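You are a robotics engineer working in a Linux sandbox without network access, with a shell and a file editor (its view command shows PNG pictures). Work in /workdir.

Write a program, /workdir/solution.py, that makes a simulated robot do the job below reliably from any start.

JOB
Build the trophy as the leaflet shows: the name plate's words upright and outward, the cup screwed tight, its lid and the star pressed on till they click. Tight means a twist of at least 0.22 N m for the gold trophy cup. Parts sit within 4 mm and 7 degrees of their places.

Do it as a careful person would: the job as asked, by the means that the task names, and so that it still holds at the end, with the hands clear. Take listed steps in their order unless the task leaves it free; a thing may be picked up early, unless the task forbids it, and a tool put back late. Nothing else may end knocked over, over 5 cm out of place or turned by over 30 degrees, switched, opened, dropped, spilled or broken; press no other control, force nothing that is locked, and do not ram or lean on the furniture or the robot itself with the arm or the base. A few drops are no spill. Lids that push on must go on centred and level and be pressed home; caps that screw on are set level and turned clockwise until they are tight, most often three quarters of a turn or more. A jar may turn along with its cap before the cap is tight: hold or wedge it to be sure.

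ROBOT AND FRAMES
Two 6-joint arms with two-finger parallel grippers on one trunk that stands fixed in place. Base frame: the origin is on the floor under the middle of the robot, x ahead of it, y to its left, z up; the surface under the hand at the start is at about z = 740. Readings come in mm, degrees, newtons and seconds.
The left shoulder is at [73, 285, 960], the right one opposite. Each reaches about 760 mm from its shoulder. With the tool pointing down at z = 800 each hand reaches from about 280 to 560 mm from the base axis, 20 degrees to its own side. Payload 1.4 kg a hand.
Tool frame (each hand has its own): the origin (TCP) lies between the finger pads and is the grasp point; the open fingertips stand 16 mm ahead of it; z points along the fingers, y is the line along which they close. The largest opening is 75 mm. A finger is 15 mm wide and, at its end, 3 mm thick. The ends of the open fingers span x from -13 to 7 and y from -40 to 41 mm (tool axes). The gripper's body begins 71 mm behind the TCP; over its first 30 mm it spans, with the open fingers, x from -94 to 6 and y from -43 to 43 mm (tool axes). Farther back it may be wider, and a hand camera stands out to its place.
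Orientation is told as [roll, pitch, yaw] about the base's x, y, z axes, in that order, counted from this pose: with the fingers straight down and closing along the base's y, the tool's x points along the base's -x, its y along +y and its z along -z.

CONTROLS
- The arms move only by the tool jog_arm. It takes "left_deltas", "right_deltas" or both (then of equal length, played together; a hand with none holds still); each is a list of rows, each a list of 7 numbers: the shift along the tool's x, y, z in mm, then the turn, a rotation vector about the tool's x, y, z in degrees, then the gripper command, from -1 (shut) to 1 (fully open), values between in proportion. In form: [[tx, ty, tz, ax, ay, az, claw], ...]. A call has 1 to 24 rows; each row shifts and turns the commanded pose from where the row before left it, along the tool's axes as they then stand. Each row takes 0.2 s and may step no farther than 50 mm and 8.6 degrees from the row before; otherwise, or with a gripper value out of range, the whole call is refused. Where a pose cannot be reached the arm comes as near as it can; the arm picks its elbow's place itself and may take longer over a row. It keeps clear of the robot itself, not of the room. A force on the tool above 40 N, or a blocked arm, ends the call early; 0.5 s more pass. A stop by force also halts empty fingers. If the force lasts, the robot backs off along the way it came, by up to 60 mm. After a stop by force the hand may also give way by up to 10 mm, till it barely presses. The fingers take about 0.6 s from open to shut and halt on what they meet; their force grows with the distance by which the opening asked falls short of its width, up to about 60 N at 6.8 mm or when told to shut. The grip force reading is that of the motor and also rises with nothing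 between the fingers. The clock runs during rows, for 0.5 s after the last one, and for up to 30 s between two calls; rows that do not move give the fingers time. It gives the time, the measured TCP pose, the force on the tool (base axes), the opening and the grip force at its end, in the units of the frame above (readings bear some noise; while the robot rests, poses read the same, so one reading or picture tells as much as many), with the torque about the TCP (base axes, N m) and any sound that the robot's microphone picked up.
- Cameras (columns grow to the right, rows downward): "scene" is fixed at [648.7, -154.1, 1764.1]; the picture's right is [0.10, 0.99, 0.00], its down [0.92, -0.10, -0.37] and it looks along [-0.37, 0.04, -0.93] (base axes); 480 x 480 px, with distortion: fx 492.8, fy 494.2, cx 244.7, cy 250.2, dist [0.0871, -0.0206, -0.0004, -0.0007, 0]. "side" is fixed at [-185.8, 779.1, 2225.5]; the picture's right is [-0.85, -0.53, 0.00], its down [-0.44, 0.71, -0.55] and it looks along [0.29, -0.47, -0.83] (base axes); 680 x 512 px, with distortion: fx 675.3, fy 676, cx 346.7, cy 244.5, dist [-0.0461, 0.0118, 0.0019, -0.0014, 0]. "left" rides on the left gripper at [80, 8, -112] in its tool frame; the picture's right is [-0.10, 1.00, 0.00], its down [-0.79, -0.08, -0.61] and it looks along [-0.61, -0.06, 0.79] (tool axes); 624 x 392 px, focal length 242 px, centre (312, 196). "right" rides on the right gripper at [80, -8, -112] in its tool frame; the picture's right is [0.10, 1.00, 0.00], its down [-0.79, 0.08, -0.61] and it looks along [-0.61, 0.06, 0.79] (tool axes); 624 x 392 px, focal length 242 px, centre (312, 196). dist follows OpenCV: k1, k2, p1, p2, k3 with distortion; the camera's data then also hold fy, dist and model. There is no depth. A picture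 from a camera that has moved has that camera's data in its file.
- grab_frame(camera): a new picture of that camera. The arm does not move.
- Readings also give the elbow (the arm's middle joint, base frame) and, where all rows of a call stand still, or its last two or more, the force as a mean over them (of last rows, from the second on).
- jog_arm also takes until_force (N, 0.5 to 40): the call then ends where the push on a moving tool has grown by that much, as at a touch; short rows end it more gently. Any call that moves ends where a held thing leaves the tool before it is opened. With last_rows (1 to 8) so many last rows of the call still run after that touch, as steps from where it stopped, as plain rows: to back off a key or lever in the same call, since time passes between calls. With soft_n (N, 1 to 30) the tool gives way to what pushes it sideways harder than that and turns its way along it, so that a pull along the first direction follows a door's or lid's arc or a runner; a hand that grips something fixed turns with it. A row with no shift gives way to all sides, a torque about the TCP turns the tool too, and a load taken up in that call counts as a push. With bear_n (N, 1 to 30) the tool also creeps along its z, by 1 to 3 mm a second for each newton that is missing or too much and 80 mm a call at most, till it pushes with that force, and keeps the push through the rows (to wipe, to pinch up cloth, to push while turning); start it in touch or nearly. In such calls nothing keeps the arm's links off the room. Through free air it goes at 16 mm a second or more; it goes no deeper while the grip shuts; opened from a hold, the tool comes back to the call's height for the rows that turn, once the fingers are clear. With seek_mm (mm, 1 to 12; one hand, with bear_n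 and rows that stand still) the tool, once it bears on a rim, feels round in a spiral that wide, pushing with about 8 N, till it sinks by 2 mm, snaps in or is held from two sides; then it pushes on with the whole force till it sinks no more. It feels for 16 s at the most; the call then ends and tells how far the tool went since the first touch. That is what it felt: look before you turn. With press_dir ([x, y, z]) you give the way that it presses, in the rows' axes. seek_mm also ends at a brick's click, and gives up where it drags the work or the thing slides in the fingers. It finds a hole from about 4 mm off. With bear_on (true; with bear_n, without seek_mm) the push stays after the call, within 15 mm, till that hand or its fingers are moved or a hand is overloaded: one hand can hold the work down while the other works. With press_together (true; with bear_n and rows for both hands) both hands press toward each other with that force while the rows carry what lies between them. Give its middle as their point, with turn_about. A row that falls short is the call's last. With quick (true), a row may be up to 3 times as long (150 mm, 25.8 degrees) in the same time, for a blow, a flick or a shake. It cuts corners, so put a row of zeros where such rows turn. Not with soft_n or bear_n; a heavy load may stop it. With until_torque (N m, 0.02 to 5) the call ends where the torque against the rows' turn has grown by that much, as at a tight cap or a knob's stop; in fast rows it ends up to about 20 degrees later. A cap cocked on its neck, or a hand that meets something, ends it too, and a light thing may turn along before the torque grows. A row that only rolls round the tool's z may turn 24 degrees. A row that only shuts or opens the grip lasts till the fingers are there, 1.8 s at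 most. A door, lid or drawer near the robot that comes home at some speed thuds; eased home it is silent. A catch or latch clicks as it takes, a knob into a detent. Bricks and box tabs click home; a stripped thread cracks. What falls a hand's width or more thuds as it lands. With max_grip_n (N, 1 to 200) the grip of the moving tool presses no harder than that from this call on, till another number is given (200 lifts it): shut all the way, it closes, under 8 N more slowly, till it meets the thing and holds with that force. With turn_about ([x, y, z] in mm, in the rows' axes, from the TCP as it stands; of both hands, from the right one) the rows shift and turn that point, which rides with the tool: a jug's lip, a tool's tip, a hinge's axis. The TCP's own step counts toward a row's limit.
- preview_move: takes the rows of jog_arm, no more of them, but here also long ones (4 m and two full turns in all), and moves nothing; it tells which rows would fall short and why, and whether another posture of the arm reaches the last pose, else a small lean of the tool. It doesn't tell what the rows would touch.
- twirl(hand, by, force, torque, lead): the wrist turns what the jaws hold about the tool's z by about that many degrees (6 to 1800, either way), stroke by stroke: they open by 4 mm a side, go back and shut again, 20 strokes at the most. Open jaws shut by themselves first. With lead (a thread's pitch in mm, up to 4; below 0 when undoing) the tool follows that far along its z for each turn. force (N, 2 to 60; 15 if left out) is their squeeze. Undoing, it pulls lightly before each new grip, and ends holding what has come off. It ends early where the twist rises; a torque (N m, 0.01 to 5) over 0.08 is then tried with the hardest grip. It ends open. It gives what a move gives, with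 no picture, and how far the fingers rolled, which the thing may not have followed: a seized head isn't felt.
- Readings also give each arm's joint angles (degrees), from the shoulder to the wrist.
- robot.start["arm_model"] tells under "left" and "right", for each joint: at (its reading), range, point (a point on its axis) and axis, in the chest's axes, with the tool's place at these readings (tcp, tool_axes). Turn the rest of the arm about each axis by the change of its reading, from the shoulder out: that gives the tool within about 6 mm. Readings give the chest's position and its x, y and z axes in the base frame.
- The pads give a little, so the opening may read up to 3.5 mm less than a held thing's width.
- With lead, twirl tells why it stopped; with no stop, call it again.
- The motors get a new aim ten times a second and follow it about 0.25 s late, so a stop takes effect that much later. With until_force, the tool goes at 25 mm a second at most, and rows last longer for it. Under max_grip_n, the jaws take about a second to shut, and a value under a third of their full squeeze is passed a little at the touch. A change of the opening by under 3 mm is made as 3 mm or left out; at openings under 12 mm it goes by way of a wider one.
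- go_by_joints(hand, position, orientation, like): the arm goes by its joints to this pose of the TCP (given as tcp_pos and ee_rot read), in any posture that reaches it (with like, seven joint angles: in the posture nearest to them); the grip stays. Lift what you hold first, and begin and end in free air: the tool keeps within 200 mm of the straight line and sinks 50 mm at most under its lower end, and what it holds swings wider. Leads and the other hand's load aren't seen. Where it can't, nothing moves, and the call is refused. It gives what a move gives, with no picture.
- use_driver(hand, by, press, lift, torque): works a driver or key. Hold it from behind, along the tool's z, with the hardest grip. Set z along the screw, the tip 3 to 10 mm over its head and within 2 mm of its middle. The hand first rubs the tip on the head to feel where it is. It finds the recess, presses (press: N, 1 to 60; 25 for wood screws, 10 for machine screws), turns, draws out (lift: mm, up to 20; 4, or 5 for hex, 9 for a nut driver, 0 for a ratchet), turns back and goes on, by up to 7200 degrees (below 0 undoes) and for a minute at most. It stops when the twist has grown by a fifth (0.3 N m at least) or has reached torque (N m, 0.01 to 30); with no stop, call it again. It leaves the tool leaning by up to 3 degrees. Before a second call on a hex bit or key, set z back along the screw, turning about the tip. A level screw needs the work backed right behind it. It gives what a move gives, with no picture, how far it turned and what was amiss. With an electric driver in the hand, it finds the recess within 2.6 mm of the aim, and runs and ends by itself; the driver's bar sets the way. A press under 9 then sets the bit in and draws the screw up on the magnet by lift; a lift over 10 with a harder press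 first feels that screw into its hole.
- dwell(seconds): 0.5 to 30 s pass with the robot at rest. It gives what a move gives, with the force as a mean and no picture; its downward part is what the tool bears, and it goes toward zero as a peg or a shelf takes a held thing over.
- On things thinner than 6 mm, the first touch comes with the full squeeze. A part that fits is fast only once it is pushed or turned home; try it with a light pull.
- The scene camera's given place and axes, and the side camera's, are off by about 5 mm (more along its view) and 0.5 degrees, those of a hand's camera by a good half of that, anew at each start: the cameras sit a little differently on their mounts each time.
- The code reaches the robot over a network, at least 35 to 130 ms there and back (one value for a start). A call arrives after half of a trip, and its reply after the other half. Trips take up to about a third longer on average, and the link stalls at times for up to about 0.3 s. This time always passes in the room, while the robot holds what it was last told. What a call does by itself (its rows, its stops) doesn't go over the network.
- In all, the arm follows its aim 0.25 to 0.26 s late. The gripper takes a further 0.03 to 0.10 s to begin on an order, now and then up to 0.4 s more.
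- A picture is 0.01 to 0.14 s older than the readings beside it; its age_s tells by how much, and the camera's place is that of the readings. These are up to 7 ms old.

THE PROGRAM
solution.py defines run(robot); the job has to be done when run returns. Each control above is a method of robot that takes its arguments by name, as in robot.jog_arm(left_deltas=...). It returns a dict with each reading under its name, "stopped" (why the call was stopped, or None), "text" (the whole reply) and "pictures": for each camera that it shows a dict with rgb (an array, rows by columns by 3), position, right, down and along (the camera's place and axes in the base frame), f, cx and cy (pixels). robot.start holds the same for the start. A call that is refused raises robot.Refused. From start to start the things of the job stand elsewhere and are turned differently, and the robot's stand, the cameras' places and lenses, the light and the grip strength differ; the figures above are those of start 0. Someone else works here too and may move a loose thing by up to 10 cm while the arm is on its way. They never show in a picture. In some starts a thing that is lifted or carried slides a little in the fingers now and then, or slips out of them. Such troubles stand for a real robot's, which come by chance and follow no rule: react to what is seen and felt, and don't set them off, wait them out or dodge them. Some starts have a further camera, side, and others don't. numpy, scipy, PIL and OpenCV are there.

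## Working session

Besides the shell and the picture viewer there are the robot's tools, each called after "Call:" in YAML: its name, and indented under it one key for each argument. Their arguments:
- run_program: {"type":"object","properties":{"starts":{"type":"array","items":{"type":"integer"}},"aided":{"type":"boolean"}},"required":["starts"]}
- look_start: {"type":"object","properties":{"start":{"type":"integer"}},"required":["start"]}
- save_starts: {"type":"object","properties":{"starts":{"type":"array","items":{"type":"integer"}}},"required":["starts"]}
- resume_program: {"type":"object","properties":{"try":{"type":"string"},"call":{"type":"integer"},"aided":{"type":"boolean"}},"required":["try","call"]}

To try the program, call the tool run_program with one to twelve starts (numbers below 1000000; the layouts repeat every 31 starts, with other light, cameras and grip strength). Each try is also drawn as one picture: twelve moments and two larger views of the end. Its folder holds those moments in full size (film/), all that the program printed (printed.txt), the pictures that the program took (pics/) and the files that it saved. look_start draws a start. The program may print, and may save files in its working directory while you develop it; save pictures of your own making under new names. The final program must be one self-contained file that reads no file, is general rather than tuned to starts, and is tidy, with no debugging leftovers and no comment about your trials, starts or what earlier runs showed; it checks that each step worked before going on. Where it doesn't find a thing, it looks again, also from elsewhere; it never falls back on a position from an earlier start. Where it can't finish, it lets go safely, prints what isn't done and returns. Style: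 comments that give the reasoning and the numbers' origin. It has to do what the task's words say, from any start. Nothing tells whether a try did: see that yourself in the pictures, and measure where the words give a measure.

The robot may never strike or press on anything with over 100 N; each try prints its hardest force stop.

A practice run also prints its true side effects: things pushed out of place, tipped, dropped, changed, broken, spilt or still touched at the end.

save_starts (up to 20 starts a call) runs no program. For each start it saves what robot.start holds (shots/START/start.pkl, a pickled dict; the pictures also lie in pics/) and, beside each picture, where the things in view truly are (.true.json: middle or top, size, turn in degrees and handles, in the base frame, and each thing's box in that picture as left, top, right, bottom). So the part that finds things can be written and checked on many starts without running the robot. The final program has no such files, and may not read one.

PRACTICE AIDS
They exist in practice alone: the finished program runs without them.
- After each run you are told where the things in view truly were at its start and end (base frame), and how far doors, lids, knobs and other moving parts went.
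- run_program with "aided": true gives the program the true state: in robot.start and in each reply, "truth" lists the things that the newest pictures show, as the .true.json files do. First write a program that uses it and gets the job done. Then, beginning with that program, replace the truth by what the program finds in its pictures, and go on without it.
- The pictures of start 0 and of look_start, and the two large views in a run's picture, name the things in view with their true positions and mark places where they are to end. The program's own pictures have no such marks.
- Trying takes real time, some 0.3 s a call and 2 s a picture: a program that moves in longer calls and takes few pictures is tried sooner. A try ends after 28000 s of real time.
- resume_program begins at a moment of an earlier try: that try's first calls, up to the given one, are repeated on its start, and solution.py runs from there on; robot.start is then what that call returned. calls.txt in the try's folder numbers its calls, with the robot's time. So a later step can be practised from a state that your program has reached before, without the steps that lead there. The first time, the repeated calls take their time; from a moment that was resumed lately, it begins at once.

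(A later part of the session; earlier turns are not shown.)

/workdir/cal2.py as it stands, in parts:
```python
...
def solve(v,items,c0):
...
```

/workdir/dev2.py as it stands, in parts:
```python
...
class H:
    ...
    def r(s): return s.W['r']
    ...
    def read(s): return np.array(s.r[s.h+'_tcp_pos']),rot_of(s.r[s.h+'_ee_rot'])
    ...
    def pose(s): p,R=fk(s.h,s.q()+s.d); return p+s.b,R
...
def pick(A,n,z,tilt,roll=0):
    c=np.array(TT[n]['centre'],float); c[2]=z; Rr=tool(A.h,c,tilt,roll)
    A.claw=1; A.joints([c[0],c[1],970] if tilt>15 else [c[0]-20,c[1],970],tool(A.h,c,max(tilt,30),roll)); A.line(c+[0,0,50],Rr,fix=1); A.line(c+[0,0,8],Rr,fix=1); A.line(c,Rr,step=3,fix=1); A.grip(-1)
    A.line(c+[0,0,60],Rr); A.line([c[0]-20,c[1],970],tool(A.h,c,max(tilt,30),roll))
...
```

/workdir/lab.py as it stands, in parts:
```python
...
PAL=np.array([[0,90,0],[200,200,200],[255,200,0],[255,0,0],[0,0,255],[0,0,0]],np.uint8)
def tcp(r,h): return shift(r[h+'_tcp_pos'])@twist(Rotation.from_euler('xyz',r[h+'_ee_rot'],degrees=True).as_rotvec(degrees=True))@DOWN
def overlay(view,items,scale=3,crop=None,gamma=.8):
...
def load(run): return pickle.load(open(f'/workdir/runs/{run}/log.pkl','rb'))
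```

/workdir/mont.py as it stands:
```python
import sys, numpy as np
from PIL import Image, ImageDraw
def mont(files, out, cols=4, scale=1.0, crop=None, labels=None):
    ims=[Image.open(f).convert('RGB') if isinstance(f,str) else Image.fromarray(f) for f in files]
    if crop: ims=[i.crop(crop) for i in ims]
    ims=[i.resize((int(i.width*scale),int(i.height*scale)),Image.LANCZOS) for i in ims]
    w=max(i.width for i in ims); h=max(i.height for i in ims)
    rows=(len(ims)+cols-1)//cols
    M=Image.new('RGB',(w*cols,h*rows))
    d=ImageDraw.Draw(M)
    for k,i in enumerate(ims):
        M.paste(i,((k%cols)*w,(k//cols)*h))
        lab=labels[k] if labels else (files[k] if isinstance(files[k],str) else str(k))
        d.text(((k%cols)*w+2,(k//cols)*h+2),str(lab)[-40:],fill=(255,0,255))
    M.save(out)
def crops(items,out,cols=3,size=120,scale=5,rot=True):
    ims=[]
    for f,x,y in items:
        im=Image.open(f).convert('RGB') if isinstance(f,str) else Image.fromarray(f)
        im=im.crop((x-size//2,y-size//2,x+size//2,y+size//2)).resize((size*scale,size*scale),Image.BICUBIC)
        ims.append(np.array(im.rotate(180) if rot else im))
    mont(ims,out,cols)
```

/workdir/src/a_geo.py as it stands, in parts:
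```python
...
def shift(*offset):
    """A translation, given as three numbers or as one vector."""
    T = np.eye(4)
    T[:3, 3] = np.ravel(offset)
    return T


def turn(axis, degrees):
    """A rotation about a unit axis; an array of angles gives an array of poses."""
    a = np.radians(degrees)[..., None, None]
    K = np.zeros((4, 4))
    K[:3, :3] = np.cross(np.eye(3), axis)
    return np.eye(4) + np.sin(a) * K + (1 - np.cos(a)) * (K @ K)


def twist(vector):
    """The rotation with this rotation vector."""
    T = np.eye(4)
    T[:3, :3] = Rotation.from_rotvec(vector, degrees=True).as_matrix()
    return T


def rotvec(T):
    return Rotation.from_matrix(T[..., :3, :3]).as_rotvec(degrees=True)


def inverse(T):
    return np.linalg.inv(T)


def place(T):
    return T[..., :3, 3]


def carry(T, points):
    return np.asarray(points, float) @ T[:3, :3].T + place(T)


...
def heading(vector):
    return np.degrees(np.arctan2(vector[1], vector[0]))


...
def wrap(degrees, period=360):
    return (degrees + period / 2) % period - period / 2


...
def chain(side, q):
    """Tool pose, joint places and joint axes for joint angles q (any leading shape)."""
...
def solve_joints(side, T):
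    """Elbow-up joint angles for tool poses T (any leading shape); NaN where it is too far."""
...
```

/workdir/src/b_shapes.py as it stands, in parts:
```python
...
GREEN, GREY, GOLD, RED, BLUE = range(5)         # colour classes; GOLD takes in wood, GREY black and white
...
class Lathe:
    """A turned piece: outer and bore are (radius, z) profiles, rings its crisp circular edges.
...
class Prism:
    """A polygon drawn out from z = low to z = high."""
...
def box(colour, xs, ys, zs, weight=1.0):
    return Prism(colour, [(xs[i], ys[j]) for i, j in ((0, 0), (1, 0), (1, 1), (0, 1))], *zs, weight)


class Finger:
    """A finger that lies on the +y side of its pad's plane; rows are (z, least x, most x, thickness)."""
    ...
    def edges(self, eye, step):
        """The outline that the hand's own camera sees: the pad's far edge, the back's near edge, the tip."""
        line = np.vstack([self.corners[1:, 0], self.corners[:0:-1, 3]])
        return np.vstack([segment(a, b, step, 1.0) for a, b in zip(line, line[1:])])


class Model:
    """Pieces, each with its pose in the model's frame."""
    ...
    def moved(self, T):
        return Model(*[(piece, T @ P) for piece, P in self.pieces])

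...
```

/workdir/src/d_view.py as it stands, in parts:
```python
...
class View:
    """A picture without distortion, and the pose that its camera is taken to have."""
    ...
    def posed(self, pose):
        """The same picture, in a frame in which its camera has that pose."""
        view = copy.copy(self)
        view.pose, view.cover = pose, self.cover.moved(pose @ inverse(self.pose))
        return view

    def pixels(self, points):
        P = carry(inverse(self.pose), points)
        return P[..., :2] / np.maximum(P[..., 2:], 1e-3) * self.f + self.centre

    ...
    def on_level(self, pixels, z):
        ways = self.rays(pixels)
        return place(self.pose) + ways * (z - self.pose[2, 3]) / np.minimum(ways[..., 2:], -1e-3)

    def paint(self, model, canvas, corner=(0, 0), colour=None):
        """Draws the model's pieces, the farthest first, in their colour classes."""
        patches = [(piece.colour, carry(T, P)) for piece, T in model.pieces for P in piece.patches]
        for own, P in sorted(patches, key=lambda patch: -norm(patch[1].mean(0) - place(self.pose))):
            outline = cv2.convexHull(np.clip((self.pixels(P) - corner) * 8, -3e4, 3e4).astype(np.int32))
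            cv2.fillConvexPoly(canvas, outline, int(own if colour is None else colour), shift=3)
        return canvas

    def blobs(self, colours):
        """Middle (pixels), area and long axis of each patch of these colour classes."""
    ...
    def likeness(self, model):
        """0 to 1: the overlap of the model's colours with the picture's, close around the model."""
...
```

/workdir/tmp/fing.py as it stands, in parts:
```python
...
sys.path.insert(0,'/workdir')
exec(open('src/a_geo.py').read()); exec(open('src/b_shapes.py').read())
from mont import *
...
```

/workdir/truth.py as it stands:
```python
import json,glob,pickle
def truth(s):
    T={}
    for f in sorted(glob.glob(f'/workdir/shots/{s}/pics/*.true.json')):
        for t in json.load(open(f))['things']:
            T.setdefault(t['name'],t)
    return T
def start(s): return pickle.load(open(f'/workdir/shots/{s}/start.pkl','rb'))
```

View /workdir/tmp/a.png

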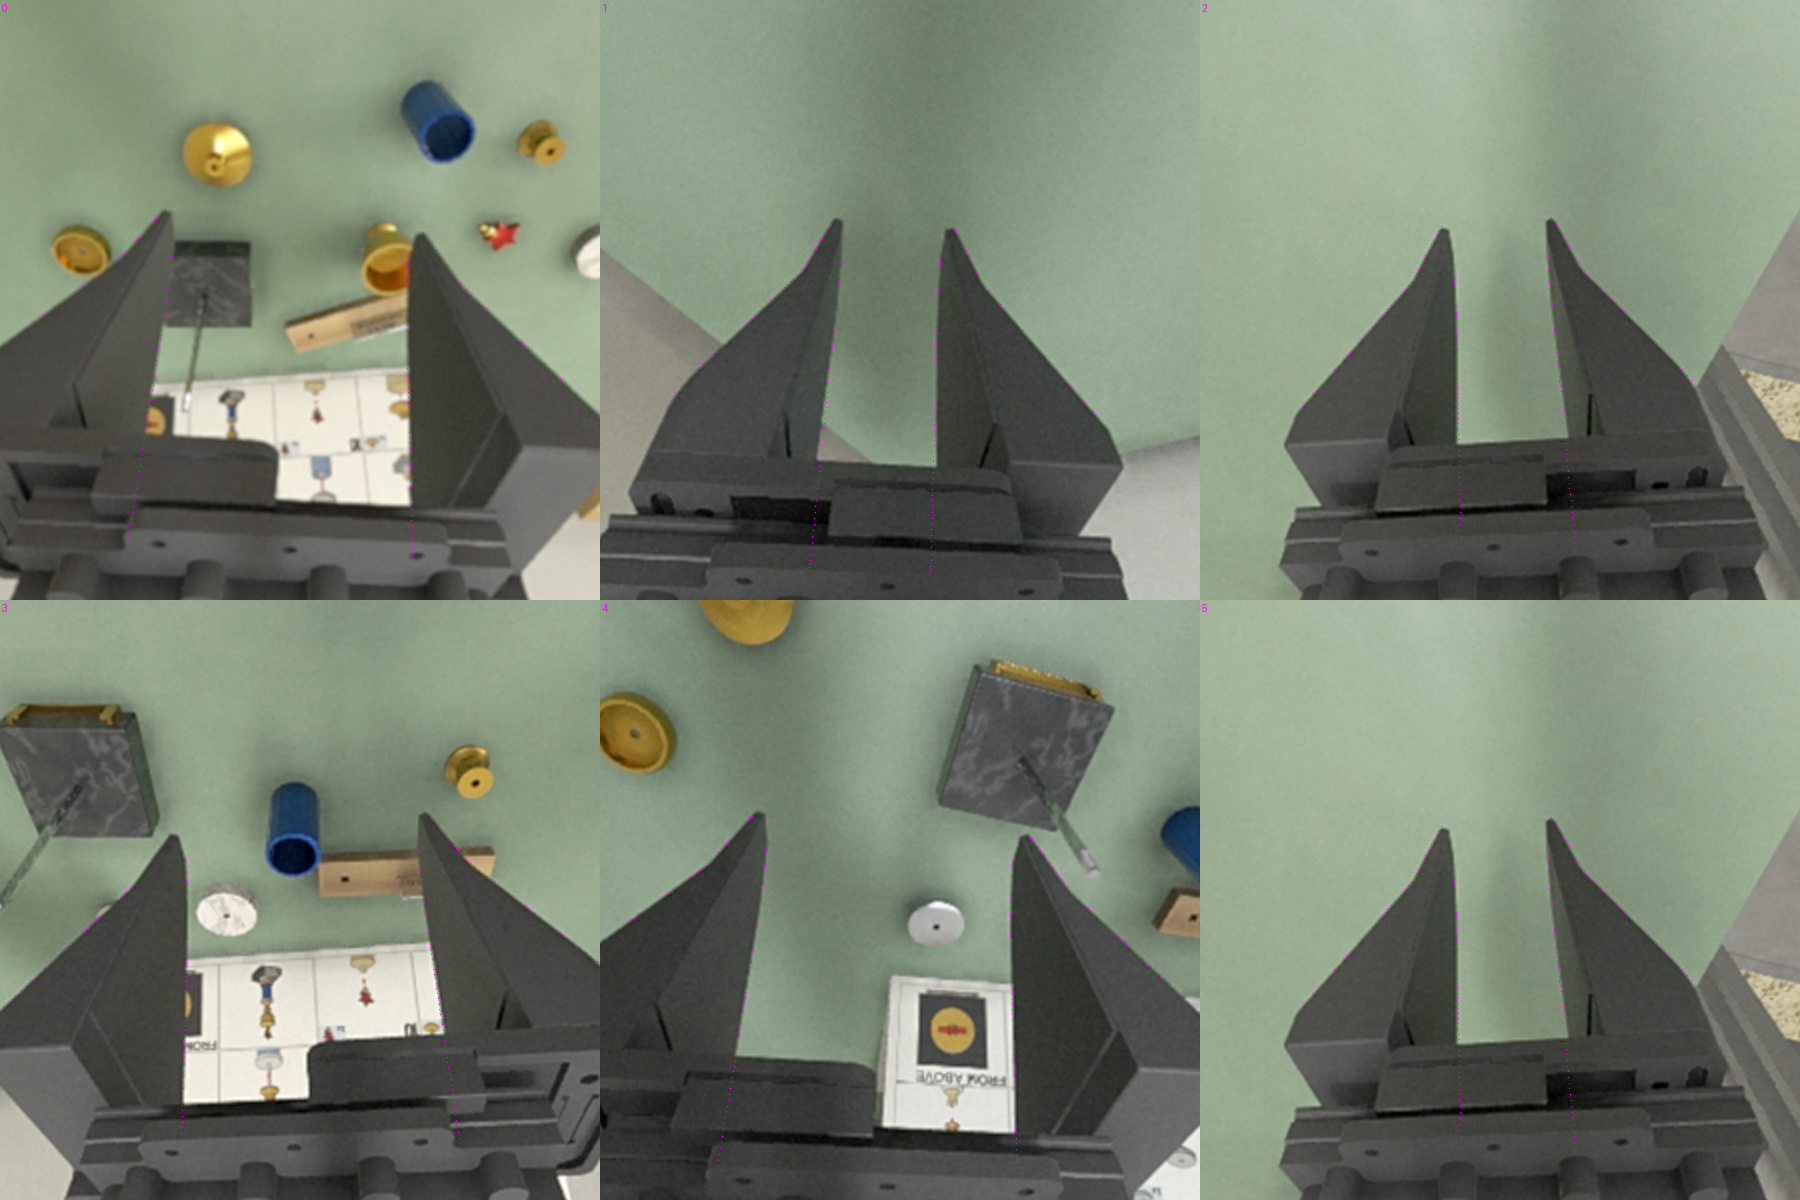

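```bash
cd /workdir/src; cat > c_parts.py <<'E'


# ---------------------------------------------------------------------------------------------
# The kit and the gripper, as measured in close-up pictures. A part's origin is the middle of
# its underside, with z up as it stands in the finished trophy.
# ---------------------------------------------------------------------------------------------

BORE = 3.3                                      # radius of the holes that go over the 6 mm rod
ROD_TIP = 169.0                                 # above the table
PLATE_IN_STAND = shift(-25, 0, 4)
STAR_MIDDLE = 30.0                              # above the peg's end


def through(height):
    return [(BORE, 0), (BORE, height)]


def star_outline(tip, notch):
    return [carry(turn(Z, 36 * k), [0, notch if k % 2 else tip, 0])[:2] for k in range(10)]


MODELS = {
    'base': Model(box(GREY, (-45, 45), (-45, 45), (0, 30)),
                  Lathe(GREY, [(3, 30), (3, ROD_TIP)], flank=0.5),
                  box(GOLD, (-35, 35), (-50, -45), (0, 3), 0.4),
                  box(GOLD, (-35, -27), (-50, -45), (3, 28), 0.4),
                  box(GOLD, (27, 35), (-50, -45), (3, 28), 0.4),
                  box(GOLD, (-27, 27), (-45.5, -45), (3, 28), 0)),
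    'plate': Model(box(GREY, (-31, 31), (-1, 1), (0, 38))),
    'stand': Model(box(GOLD, (-75, 75), (-20, 20), (0, 14)), box(GREY, (42, 48), (-3, 3), (14, 14.2))),
    'drum': Model(Lathe(GREY, [(28, 0), (28, 18)], through(18), [(28, 18), (BORE, 18)])),
    'dish': Model(Lathe(GOLD, [(24, 0), (27, 4), (27, 8), (25, 12)], through(4) + [(21.5, 4.01), (21.5, 12)],
                        [(25, 12), (21.5, 12), (BORE, 4)], 0.5)),
    'column': Model(Lathe(BLUE, [(20, 0), (20, 70)], [(17, 0), (17, 70)], [(20, 70), (17, 70)])),
    'top': Model(Lathe(GREY, [(16.5, 0), (16.5, 6), (24, 6.01), (24, 11), (14, 16)], through(16),
                       [(24, 11), (BORE, 16)], 0.5)),
    'stem': Model(Lathe(GOLD, [(16, 0), (16, 3), (9, 9), (9, 20), (11, 28)], through(28),
                        [(16, 3), (11, 28), (BORE, 28)], 0.5)),
    'cup': Model(Lathe(GOLD, [(14.5, 0), (14.5, 3), (8.3, 8), (8.3, 12), (19, 22), (25, 36), (27.5, 52), (26.5, 58)],
                       [(20, 30), (23, 58)], [(14.5, 3), (26.5, 58), (23, 58)], 0.3)),
    'lid': Model(Lathe(GOLD, [(22.5, 0), (22.5, 6), (28, 6.01), (28, 9), (7.5, 18), (7.5, 30)], [(2.8, 20), (2.8, 30)],
                       [(28, 9), (7.5, 30), (2.8, 30)], 0.5)),
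    'star': Model((Prism(RED, star_outline(19, 8.5), -3, 3), shift(0, 0, STAR_MIDDLE) @ turn(X, 90)),
                  Lathe(GOLD, [(2.5, 0), (2.5, 8), (7, 8.01), (7, 11), (3.5, 11.01), (3.5, 21)], (), [(7, 8.01), (7, 11)])),
}
MODELS['rack'] = MODELS['stand'] + MODELS['plate'].moved(PLATE_IN_STAND)
# Lying down, the star rests on its collar and its top point, which tips it by 5.5 degrees.
STAR_LYING = shift(0, STAR_MIDDLE, 7.9) @ turn(X, 95.5)

FINGER = [(-55.7, -51.9, 10.6, 21.4), (-13.6, -25.9, 8.4, 6.5), (3.9, -14.5, 7.8, 3.9), (15.6, -3.4, 7.7, 1.6)]
PALM = Model(box(GREY, (-94, 13), (-62, 62), (-100, -55), 0))
MOUNTS = {1: shift(80, 7.85, -111.1) @ twist([-28.43, -31.37, 91.75]),      # hand cameras in the tool frame
          -1: shift(80, -7.85, -112.2) @ twist([-30.56, -27.71, 81.08])}


def fingers(opening, grown=0.0):
    finger, pad = Finger(FINGER, grown), shift(0, opening / 2 - grown / 2, 0)
    return Model((finger, pad), (finger, np.diag([1.0, -1, 1, 1]) @ pad))
E
python - <<'E'
import re
s=open('b_shapes.py').read()
s=s.replace("line = np.vstack([self.corners[1:, 0], self.corners[:0:-1, 3]])","line = np.vstack([self.corners[:, 0], self.corners[::-1, 3]])")
open('b_shapes.py','w').write(s)
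E
cat > e_find.py <<'E'


# ---------------------------------------------------------------------------------------------
# Finding things on the table, and measuring the arms' errors by them.
# ---------------------------------------------------------------------------------------------

KIT = ('base', 'rack', 'drum', 'dish', 'column', 'top', 'stem', 'cup', 'lid', 'star')
STANDING = (10, 10, 10, 0.02, 0.02, 0.02)       # spreads for View.fit: a round part on the table
TURNED = (10, 10, 10, 0.02, 0.02, 10)           # the same for a thing whose heading shows
SYMMETRY = {'base': 4, 'rack': 2, 'stand': 2, 'star': 5}      # headings with nearly the same outline


def merit(view, model, fit):
    """0 to 1: how well edges and colours together bear a fit out."""
    return np.sqrt(fit.support * view.likeness(model.moved(fit.pose)))


def sightings(view, name, near=None, within=None):
    """Tries the thing on every patch of its colour. Returns (merit, pose) pairs, the best first."""
    model = MODELS[name]
    rest = STAR_LYING if name == 'star' else np.eye(4)
    body = Model(model.pieces[0]).moved(rest)
    colour, folds = body.pieces[0][0].colour, SYMMETRY.get(name, 0)
    found = []
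    for middle, area, long_axis in view.blobs([colour]):
        spot = view.on_level(middle, TABLE + body.middle[2]) - body.middle * Z
        if norm(spot - place(view.pose)) > 1600 or (near is not None and norm((spot - near)[:2]) > within):
            continue
        yaws = np.arange(0, 360 / folds, 12) if folds else [0]
        if folds == 2:
            yaws = [heading(np.subtract(*view.on_level([middle + long_axis, middle], TABLE)))]
        guesses = [shift(spot) @ turn(Z, yaw) for yaw in yaws]
        outline = cv2.convexHull(view.pixels(carry(guesses[0], body.points)).astype(np.float32))
        if not 0.3 < area / max(cv2.contourArea(outline), 1) < 1.8:
            continue
        guess = max(guesses, key=lambda T: view.likeness(body.moved(T)))
        if view.likeness(body.moved(guess)) < 0.35:
            continue
        spread = TURNED if folds else STANDING
        fit = view.fit(body if folds else model, guess, spread, 7)
        if folds:
            poses = [fit.pose @ turn(Z, 360 * k / folds) @ rest for k in range(folds)]
            fits = [view.fit(model, T, spread) for T in poses]
            fit = max(fits, key=lambda f: merit(view, model, f))
        found.append((merit(view, model, fit), on_table(view, model, fit.pose, rest)))
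    return sorted(found, key=lambda pair: -pair[0])


def on_table(view, model, T, rest):
    """Slides a fitted pose along the line of sight till the thing rests on the table."""
    way = carry(T, model.middle) - place(view.pose)
    return shift(way * (TABLE + rest[2, 3] - T[2, 3]) / way[2]) @ T


def identify(views):
    """The pose of each thing of the kit, by vote over the pictures. No two share a spot."""
    spots, votes = [], []
    for view, name in itertools.product(views, KIT):
        for score, T in sightings(view, name):
            middle = carry(T, MODELS[name].middle)[:2]
            k = next((k for k, spot in enumerate(spots) if norm(spot - middle) < 25), len(spots))
            if score > 0.5:
                spots += [middle] * (k == len(spots))
                votes.append((name, k, score ** 4, T))
    tally = np.zeros((len(KIT), len(spots)))
    for name, k, weight, _ in votes:
        tally[KIT.index(name), k] += weight
    poses = {}
    for row, k in zip(*linear_sum_assignment(-tally)):
        own = [(weight, T) for name, spot, weight, T in votes if (name, spot) == (KIT[row], k)]
        if tally[row, k] > 0.4:
            poses[KIT[row]] = max((T for _, T in own), key=lambda T: sum(
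                weight * np.exp(-norm(place(T) - place(U)) / 5 - norm(rotvec(T @ inverse(U))) / 10) for weight, U in own))
    return poses


class Rig:
    """Where an arm's tool and camera truly are, given the joint angles that it reads.

    The errors are six joint offsets, a shift of the shoulder, a shift of the tool and a turn of
    the camera. Their spreads follow the job sheet: 2 to 6 degrees, mostly in the wrist.
    """

    SPREAD = np.r_[1.5, 1.5, 1.5, 5, 3, 3, [15] * 3, [1] * 3, [0.3] * 3]

    def __init__(self, side):
        self.side, self.mount, self.errors = side, MOUNTS[side], np.zeros(len(self.SPREAD))

    def tool(self, q, errors=None):
        e = self.errors if errors is None else errors
        return shift(e[6:9]) @ chain(self.side, q + e[:6])[0] @ shift(e[9:12])

    def joints(self, T):
        e = self.errors
        return solve_joints(self.side, shift(-e[6:9]) @ T @ shift(-e[9:12])) - e[:6]

    def camera(self, q, errors=None):
        e = self.errors if errors is None else errors
        return self.tool(q, e) @ twist(e[12:]) @ self.mount

    def measure_mount(self, views):
        """The open fingers show where the camera sits (about 3 mm and 0.3 degrees off its drawing)."""
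        fits = [view.posed(MOUNTS[self.side]).fit(fingers(75), np.eye(4), [3] * 3 + [0.3] * 3, 14, PALM)
                for view in views]
        poses = np.array([fit.pose for fit in fits])
        self.mount = inverse(shift(np.median(place(poses), 0)) @ twist(np.median(rotvec(poses), 0))) @ MOUNTS[self.side]


def adjust(rigs, marks, spread, pictures, tolerance):
    """One robust step of bundle adjustment on the rigs' errors and the marks' places.

    marks: (present places, expected places); spread: of the expected ones, per axis.
    pictures: (rig, joint angles, [(mark's index, its place in the camera frame, covariance)]).
    Each picture is also allowed its own 1 mm and 0.15 degrees, for sag and play in the joints.
    """
    places, expected = marks
    n = len(Rig.SPREAD)
    state = np.concatenate([rig.errors for rig in rigs] + [(places - expected).ravel()])
    H = np.diag(1 / np.concatenate([Rig.SPREAD] * len(rigs) + [spread] * len(places)) ** 2.0)
    g = -H @ state
    for rig, q, seen in pictures:
        if not seen:
            continue
        index, points, covariances = (np.array(column) for column in zip(*seen))
        C, first = rig.camera(q), n * rigs.index(rig)
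        world = carry(C, points)
        misfit = world - places[index]
        J = np.zeros((len(seen), 3, len(state)))
        for k, nudge in enumerate(np.eye(n) * 0.01):
            J[:, :, first + k] = (carry(rig.camera(q, rig.errors + nudge), points) - world) / 0.01
        play = np.vstack([np.c_[np.eye(3), np.radians(0.15) * np.cross(np.eye(3), p - place(C))] for p in world])
        S = play @ play.T
        for k, covariance in enumerate(C[:3, :3] @ covariances @ C[:3, :3].T):
            rows = slice(3 * k, 3 * k + 3)
            J[k, :, n * len(rigs) + 3 * index[k]:][:, :3] = -np.eye(3)
            distance = misfit[k] @ np.linalg.solve(covariance + tolerance ** 2 * np.eye(3), misfit[k])
            S[rows, rows] += covariance * (1 + distance) ** 2
        J = J.reshape(-1, len(state))
        weighted = np.linalg.solve(S, J).T
        H, g = H + weighted @ J, g - weighted @ misfit.ravel()
    step = np.linalg.solve(H, g)
    for k, rig in enumerate(rigs):
        rig.errors = rig.errors + step[n * k:n * k + n]
    places += step[n * len(rigs):].reshape(-1, 3)


def small_blobs(view):
    """Middles (pixels) of the patches that have the size of a part, from the stem to the base."""
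    found = []
    for middle, area, _ in view.blobs([GREY, GOLD, RED, BLUE]):
        distance = norm(view.on_level(middle, TABLE) - place(view.pose))
        if 300 < area * (distance / view.f) ** 2 < 20000 and distance < 1600:
            found.append(middle)
    return np.reshape(found, (-1, 2))


def align_roughly(rig, views, marks):
    """Brings a hand's pictures into line with the marks that the fixed camera has found."""
    pairs = [(view, small_blobs(view)) for view in views]
    pairs = [(view, view.posed(np.eye(4)).rays(blobs)) for view, blobs in pairs if len(blobs)]
    wrists = np.mgrid[-10:10.1:2, -8:8.1:2, -8:8.1:2].reshape(3, -1).T
    score = np.zeros(len(wrists))
    for view, rays in pairs:
        C = inverse(rig.camera(view.reading + np.c_[0 * wrists, wrists]))
        ways = marks @ C[:, :3, :3].transpose(0, 2, 1) + place(C)[:, None]
        cosines = (ways / norm(ways, axis=2, keepdims=True) @ rays.T).max(1)
        score += np.exp((cosines - 1) / np.radians(2.5) ** 2).sum(1)
    rig.errors[3:6] += wrists[score.argmax()]
    places = marks.copy()
    for tolerance in (20, 20, 15, 10, 7, 5, 5):
        pictures = []
        for view, rays in pairs:
            ways = carry(inverse(rig.camera(view.reading)), places)
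            nearest = (ways / norm(ways, axis=1, keepdims=True) @ rays.T).argmax(0)
            pictures.append((rig, view.reading, [(k, ray * norm(ways[k]), 16 * np.eye(3) + 1e5 * np.outer(ray, ray))
                                                 for k, ray in zip(nearest, rays)]))
        adjust([rig], (places, marks), [6, 6, 10], pictures, tolerance)


def calibrate(surveys, poses):
    """Refines the rigs and the things' poses by the edges in all pictures; surveys: {rig: views}."""
    names = list(poses)
    expected = np.array([carry(poses[name], MODELS[name].middle) for name in names])
    places = expected.copy()
    for reach in (8, 3):
        pictures, turns = [], {name: [0.0] for name in names}
        for rig, views in surveys.items():
            for view in views:
                view, seen = view.posed(rig.camera(view.reading)), []
                for k, name in enumerate(names):
                    model, R = MODELS[name], view.pose[:3, :3]
                    others = sum((MODELS[other].moved(poses[other]) for other in names if other != name and
                                  norm(place(poses[other]) - places[k]) < 150), Model())
                    fit = view.fit(model, poses[name], TURNED if name in SYMMETRY else STANDING, reach, others)
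                    if merit(view, model, fit) > 0.55:
                        point = carry(inverse(view.pose) @ fit.pose, model.middle)
                        # Blur may make a small thing look 2 % larger or smaller: nearer or farther.
                        covariance = R.T @ np.linalg.inv(fit.information[:3, :3] + 1e-4 * np.eye(3)) @ R
                        seen.append((k, point, covariance + 0.02 ** 2 * np.outer(point, point) + 0.1 * np.eye(3)))
                        turns[name].append(rotvec(fit.pose @ inverse(poses[name]))[2])
                pictures.append((rig, view.reading, seen))
        for tolerance in (6, 3, 2, 2):
            adjust(list(surveys), (places, expected), [50, 50, 0.3], pictures, tolerance)
        for k, name in enumerate(names):
            T = turn(Z, np.median(turns[name])) @ poses[name]
            poses[name] = shift((places[k] - carry(T, MODELS[name].middle)) * [1, 1, 0]) @ T
    return pictures
E
cd ..; cat >> lab.py <<'E'
SIDE={'left':1,'right':-1}
TN={'trophy base':'base','parts stand':'rack','white marble drum':'drum','gold column dish':'dish','blue column':'column','silver column top':'top','gold cup stem':'stem','gold trophy cup':'cup','gold cup lid':'lid','red star':'star','silver name plate':'plate'}
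def logview(e,rig=None,hue=None):
    h=e['hand']; v=View(e['g']['pictures'][h],hue); v.reading=solve_joints(SIDE[h],tcp(e['r'],h)); v.opening=e['r'][h+'_opening']; v.pose=tcp(e['r'],h)@MOUNTS[SIDE[h]]
    if rig is not None:
        v.pose=rig.camera(v.reading); v.cover=(fingers(v.opening,1)+PALM).moved(v.pose@inverse(rig.mount)); v.paint(v.cover,v.labels,colour=UNSEEN)
    return v
def compare(poses,T):
    A=[];B=[];N=[]
    for n,t in T.items():
        if TN.get(n) in poses:
            k=TN[n]; m=MODELS['stand' if k=='rack' else k].middle; A.append(carry(poses[k],m)[:2]); B.append(t['centre'][:2]); N.append((k,t))
    A=np.array(A);B=np.array(B); a,b=A-A.mean(0),B-B.mean(0); th=np.degrees(np.arctan2((a[:,0]*b[:,1]-a[:,1]*b[:,0]).sum(),(a*b).sum())); e=a@turn(Z,th)[:2,:2].T-b
    print('  frame',A.mean(0)-B.mean(0),round(th,2),'missing',set(KIT)-set(poses),' '.join(f"{k}:{norm(x):.1f}"+(f"/{wrap(heading(poses[k][:3,0])+th-t['yaw']):.0f}" if k in SYMMETRY else '') for (k,t),x in zip(N,e)))
def offline(D,pick):
    L=[e for e in D['log'] if e['hand'] in SIDE]; sv={}; sc=View(D['start']['pictures']['scene']); marks=sc.on_level(small_blobs(sc),TABLE+12)
    for h in SIDE:
        es=pick([e for e in L if e['hand']==h]); rig=Rig(SIDE[h]); vs=[logview(e) for e in es]; hue=np.median([v.table_hue for v in vs],0); rig.hue=hue
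        rig.measure_mount(vs[:5]); sv[rig]=[logview(e,rig,hue) for e in es]; align_roughly(rig,sv[rig],marks); print(h,len(es),len(marks),place(rig.mount),rig.errors)
    t=time.time(); poses=identify([v.posed(rig.camera(v.reading)) for rig in sv for v in sv[rig]]); print('identify',time.time()-t)
    T={t['name']:t for t in D['start']['truth']}
    for e in D['log']: T.update({t['name']:t for t in e['g']['truth']})
    compare(poses,T); t=time.time(); pics=calibrate(sv,poses); print('calibrate',time.time()-t,sum(len(p[2]) for p in pics)); compare(poses,T)
    for rig in sv: print(rig.errors)
    return sv,poses,pics
E
cat > tmp/t1.py <<'E'
exec(open('/workdir/lab.py').read())
ims=[]
for s in (0,4,11):
    D=load(f'005_start{s}'); sv,poses,pics=offline(D,lambda L:L[::2]); pickle.dump(([(r.side,r.errors,r.mount,r.hue) for r in sv],poses),open(f'tmp/cal{s}.pkl','wb'))
    for rig in sv:
        v=sv[rig][2]; v=v.posed(rig.camera(v.reading)); ims+=[overlay(v,[(MODELS[n],T) for n,T in poses.items()],1),PAL[v.labels]]
mont(ims,'tmp/a.png',4,.75)
E
time python tmp/t1.py
```

```text
left 11 8 [  81.82    8.3  -115.95] [  0.62  -0.09  -0.32  -2.85   1.4   -0.51 -21.26  -4.72  -2.2   -0.55  -0.36  -0.18   0.09  -0.26   0.03]
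right 11 8 [  77.51   -5.34 -108.63] [-0.61 -0.37  1.12  4.44 -0.81 -1.42 16.47 -1.6   0.37 -0.51  0.12 -0.15 -0.07 -0.18 -0.02]
identify 22.45279836654663
  frame [-6.97 -1.14] -0.22 missing set() base:0.5/0 drum:0.6 dish:1.7 column:1.0 top:1.3 stem:5.9 cup:0.9 lid:1.7 star:1.8/1 rack:5.9/1
calibrate 11.79802656173706 154
  frame [-4.26 -2.28] 0.2 missing set() base:0.5/0 drum:0.8 dish:3.3 column:1.1 top:1.5 stem:2.7 cup:4.4 lid:2.6 star:5.2/0 rack:1.6/0
[  0.95   0.4    0.39  -4.12   1.39  -0.78 -17.73   2.03   9.1    0.17  -0.26  -0.77   0.13  -0.16   0.03]
[-0.6   0.73  1.05  3.95 -0.36 -1.26 15.29 -1.01  5.34  0.06  0.33 -0.73  0.01  0.02 -0.04]
left 11 10 [  80.69    4.63 -109.5 ] [-0.04 -0.06  0.06  0.62 -1.65  6.39  7.03  1.   -1.69 -0.48 -0.24 -0.01  0.06 -0.18 -0.05]
right 11 10 [  80.57   -5.76 -112.27] [-0.47  1.    0.22  2.5   1.22 -1.58 11.43  0.28 -0.3  -0.37  0.43 -0.12 -0.13 -0.14 -0.05]
identify 23.26725482940674
  frame [-1.13 -4.45] 0.6 missing set() base:0.7/-0 drum:1.8 dish:3.3 column:2.0 top:0.4 stem:1.4 cup:2.6 lid:1.3 star:2.2/-0 rack:4.6/1
calibrate 12.55604600906372 159
  frame [-4.87 -6.62] 0.63 missing set() base:1.4/-0 drum:0.7 dish:2.3 column:3.4 top:1.6 stem:2.2 cup:0.8 lid:0.5 star:0.8/-0 rack:0.2/1
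[-0.02  0.78 -1.04  0.95 -1.49  6.02 -0.69  3.43  1.77  0.54 -0.61 -0.65  0.16 -0.22 -0.02]
[-0.24  0.55  0.06  2.66  1.65 -1.67  4.05 -1.48  1.43  0.36  0.77 -1.02  0.08  0.13 -0.07]
left 11 8 [  82.28    6.75 -113.28] [ -1.16   0.33  -0.54  -5.14  -3.85  -1.04 -18.47   1.42   1.52  -0.3   -0.17  -0.15  -0.03  -0.01   0.02]
right 11 8 [  79.48   -5.26 -112.23] [ 0.32  0.05 -0.2  -0.39  0.24 -1.44  2.13 -3.41  0.53 -0.52  0.41 -0.32 -0.37 -0.11 -0.04]
identify 26.56081795692444
  frame [ 2.84 -0.02] -0.23 missing set() base:1.8/-0 drum:1.0 dish:1.0 column:0.6 top:3.3 stem:0.7 cup:2.0 lid:0.4 star:0.8/-1 rack:1.0/-0
calibrate 15.140021085739136 174
  frame [12.44 -2.34] 0.45 missing set() base:1.3/-0 drum:1.3 dish:0.7 column:3.0 top:3.6 stem:0.2 cup:2.0 lid:0.6 star:1.4/-0 rack:1.2/-0
[ -1.05   0.6   -0.06  -5.98  -3.78  -1.54 -11.5    1.05   7.65   0.1   -0.13  -0.51  -0.03   0.04   0.02]
[-0.73  0.49 -0.68 -0.34  0.52 -1.66  2.86  1.03  1.46 -0.23  0.53 -0.56 -0.45 -0.15 -0.05]
real	2m0.958s
user	1m56.093s
sys	0m1.057s
```

```bash
cd /workdir; cat > tmp/t2.py <<'E'
exec(open('/workdir/lab.py').read())
cal,poses=pickle.load(open('tmp/cal0.pkl','rb')); rigs={}
for s,e,m,hue in cal: r=Rig(s); r.errors,r.mount,r.hue=e,m,hue; rigs[s]=r
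D=load('026_start0'); ims=[]
for i,e in enumerate(D['log']):
    if e['hand'] not in SIDE or i-1 not in (0,2,5,8,10,12,14,16,19,20,21,22,23): continue
    rig=rigs[SIDE[e['hand']]]; v=logview(e,rig,rig.hue); n=TN[e['tag']]; n='rack' if n=='plate' else n
    f=v.fit(MODELS[n],poses[n],TURNED if n in SYMMETRY else STANDING,8); print(n,place(f.pose)-place(poses[n]),round(f.support,2),round(v.likeness(MODELS[n].moved(f.pose)),2))
    u=v.pixels(carry(f.pose,MODELS[n].middle)); ims.append(overlay(v,[(MODELS[n],f.pose)],4,(*u,60))[::-1,::-1].copy())
D=load('025_start0')
for e in [e for e in D['log'] if e['tag']=='holder'][:3:2]+[e for e in D['log'] if e['tag']=='holder'][1:2]:
    rig=rigs[SIDE[e['hand']]]; v=logview(e,rig,rig.hue); n='base'
    f=v.fit(MODELS[n],poses[n],TURNED,8); print(n,place(f.pose)-place(poses[n]),round(f.support,2))
    u=v.pixels(carry(f.pose,[0,-47,15])); ims.append(overlay(v,[(MODELS[n],f.pose)],4,(*u,60))[::-1,::-1].copy())
mont(ims,'tmp/b.png',4,1)
E
python tmp/t2.py
```

```text
rack [-2.19 -0.48  1.54] 0.7 0.63
rack [-1.58 -0.22  0.99] 0.74 0.64
drum [-3.85 -0.59  0.32] 0.75 0.95
dish [-4.14  2.97  1.03] 0.66 0.9
dish [-3.9   3.32  2.39] 0.65 0.88
column [-1.72 -0.27  1.19] 0.75 0.83
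top [-5.14 -1.24  3.07] 0.73 0.87
stem [-3.07  0.93  4.28] 0.65 0.93
stem [-1.95  0.42  3.22] 0.69 0.92
cup [-1.51  2.84  0.24] 0.49 0.91
cup [-1.65  1.98  1.6 ] 0.46 0.89
lid [-5.6   2.17  2.98] 0.83 0.95
star [-1.51 -0.51  4.92] 0.61 0.78
base [-1.11 -1.47  0.1 ] 0.74
base [ 0.4  -1.29  0.39] 0.78
base [ 0.09 -1.88 -0.17] 0.79
```

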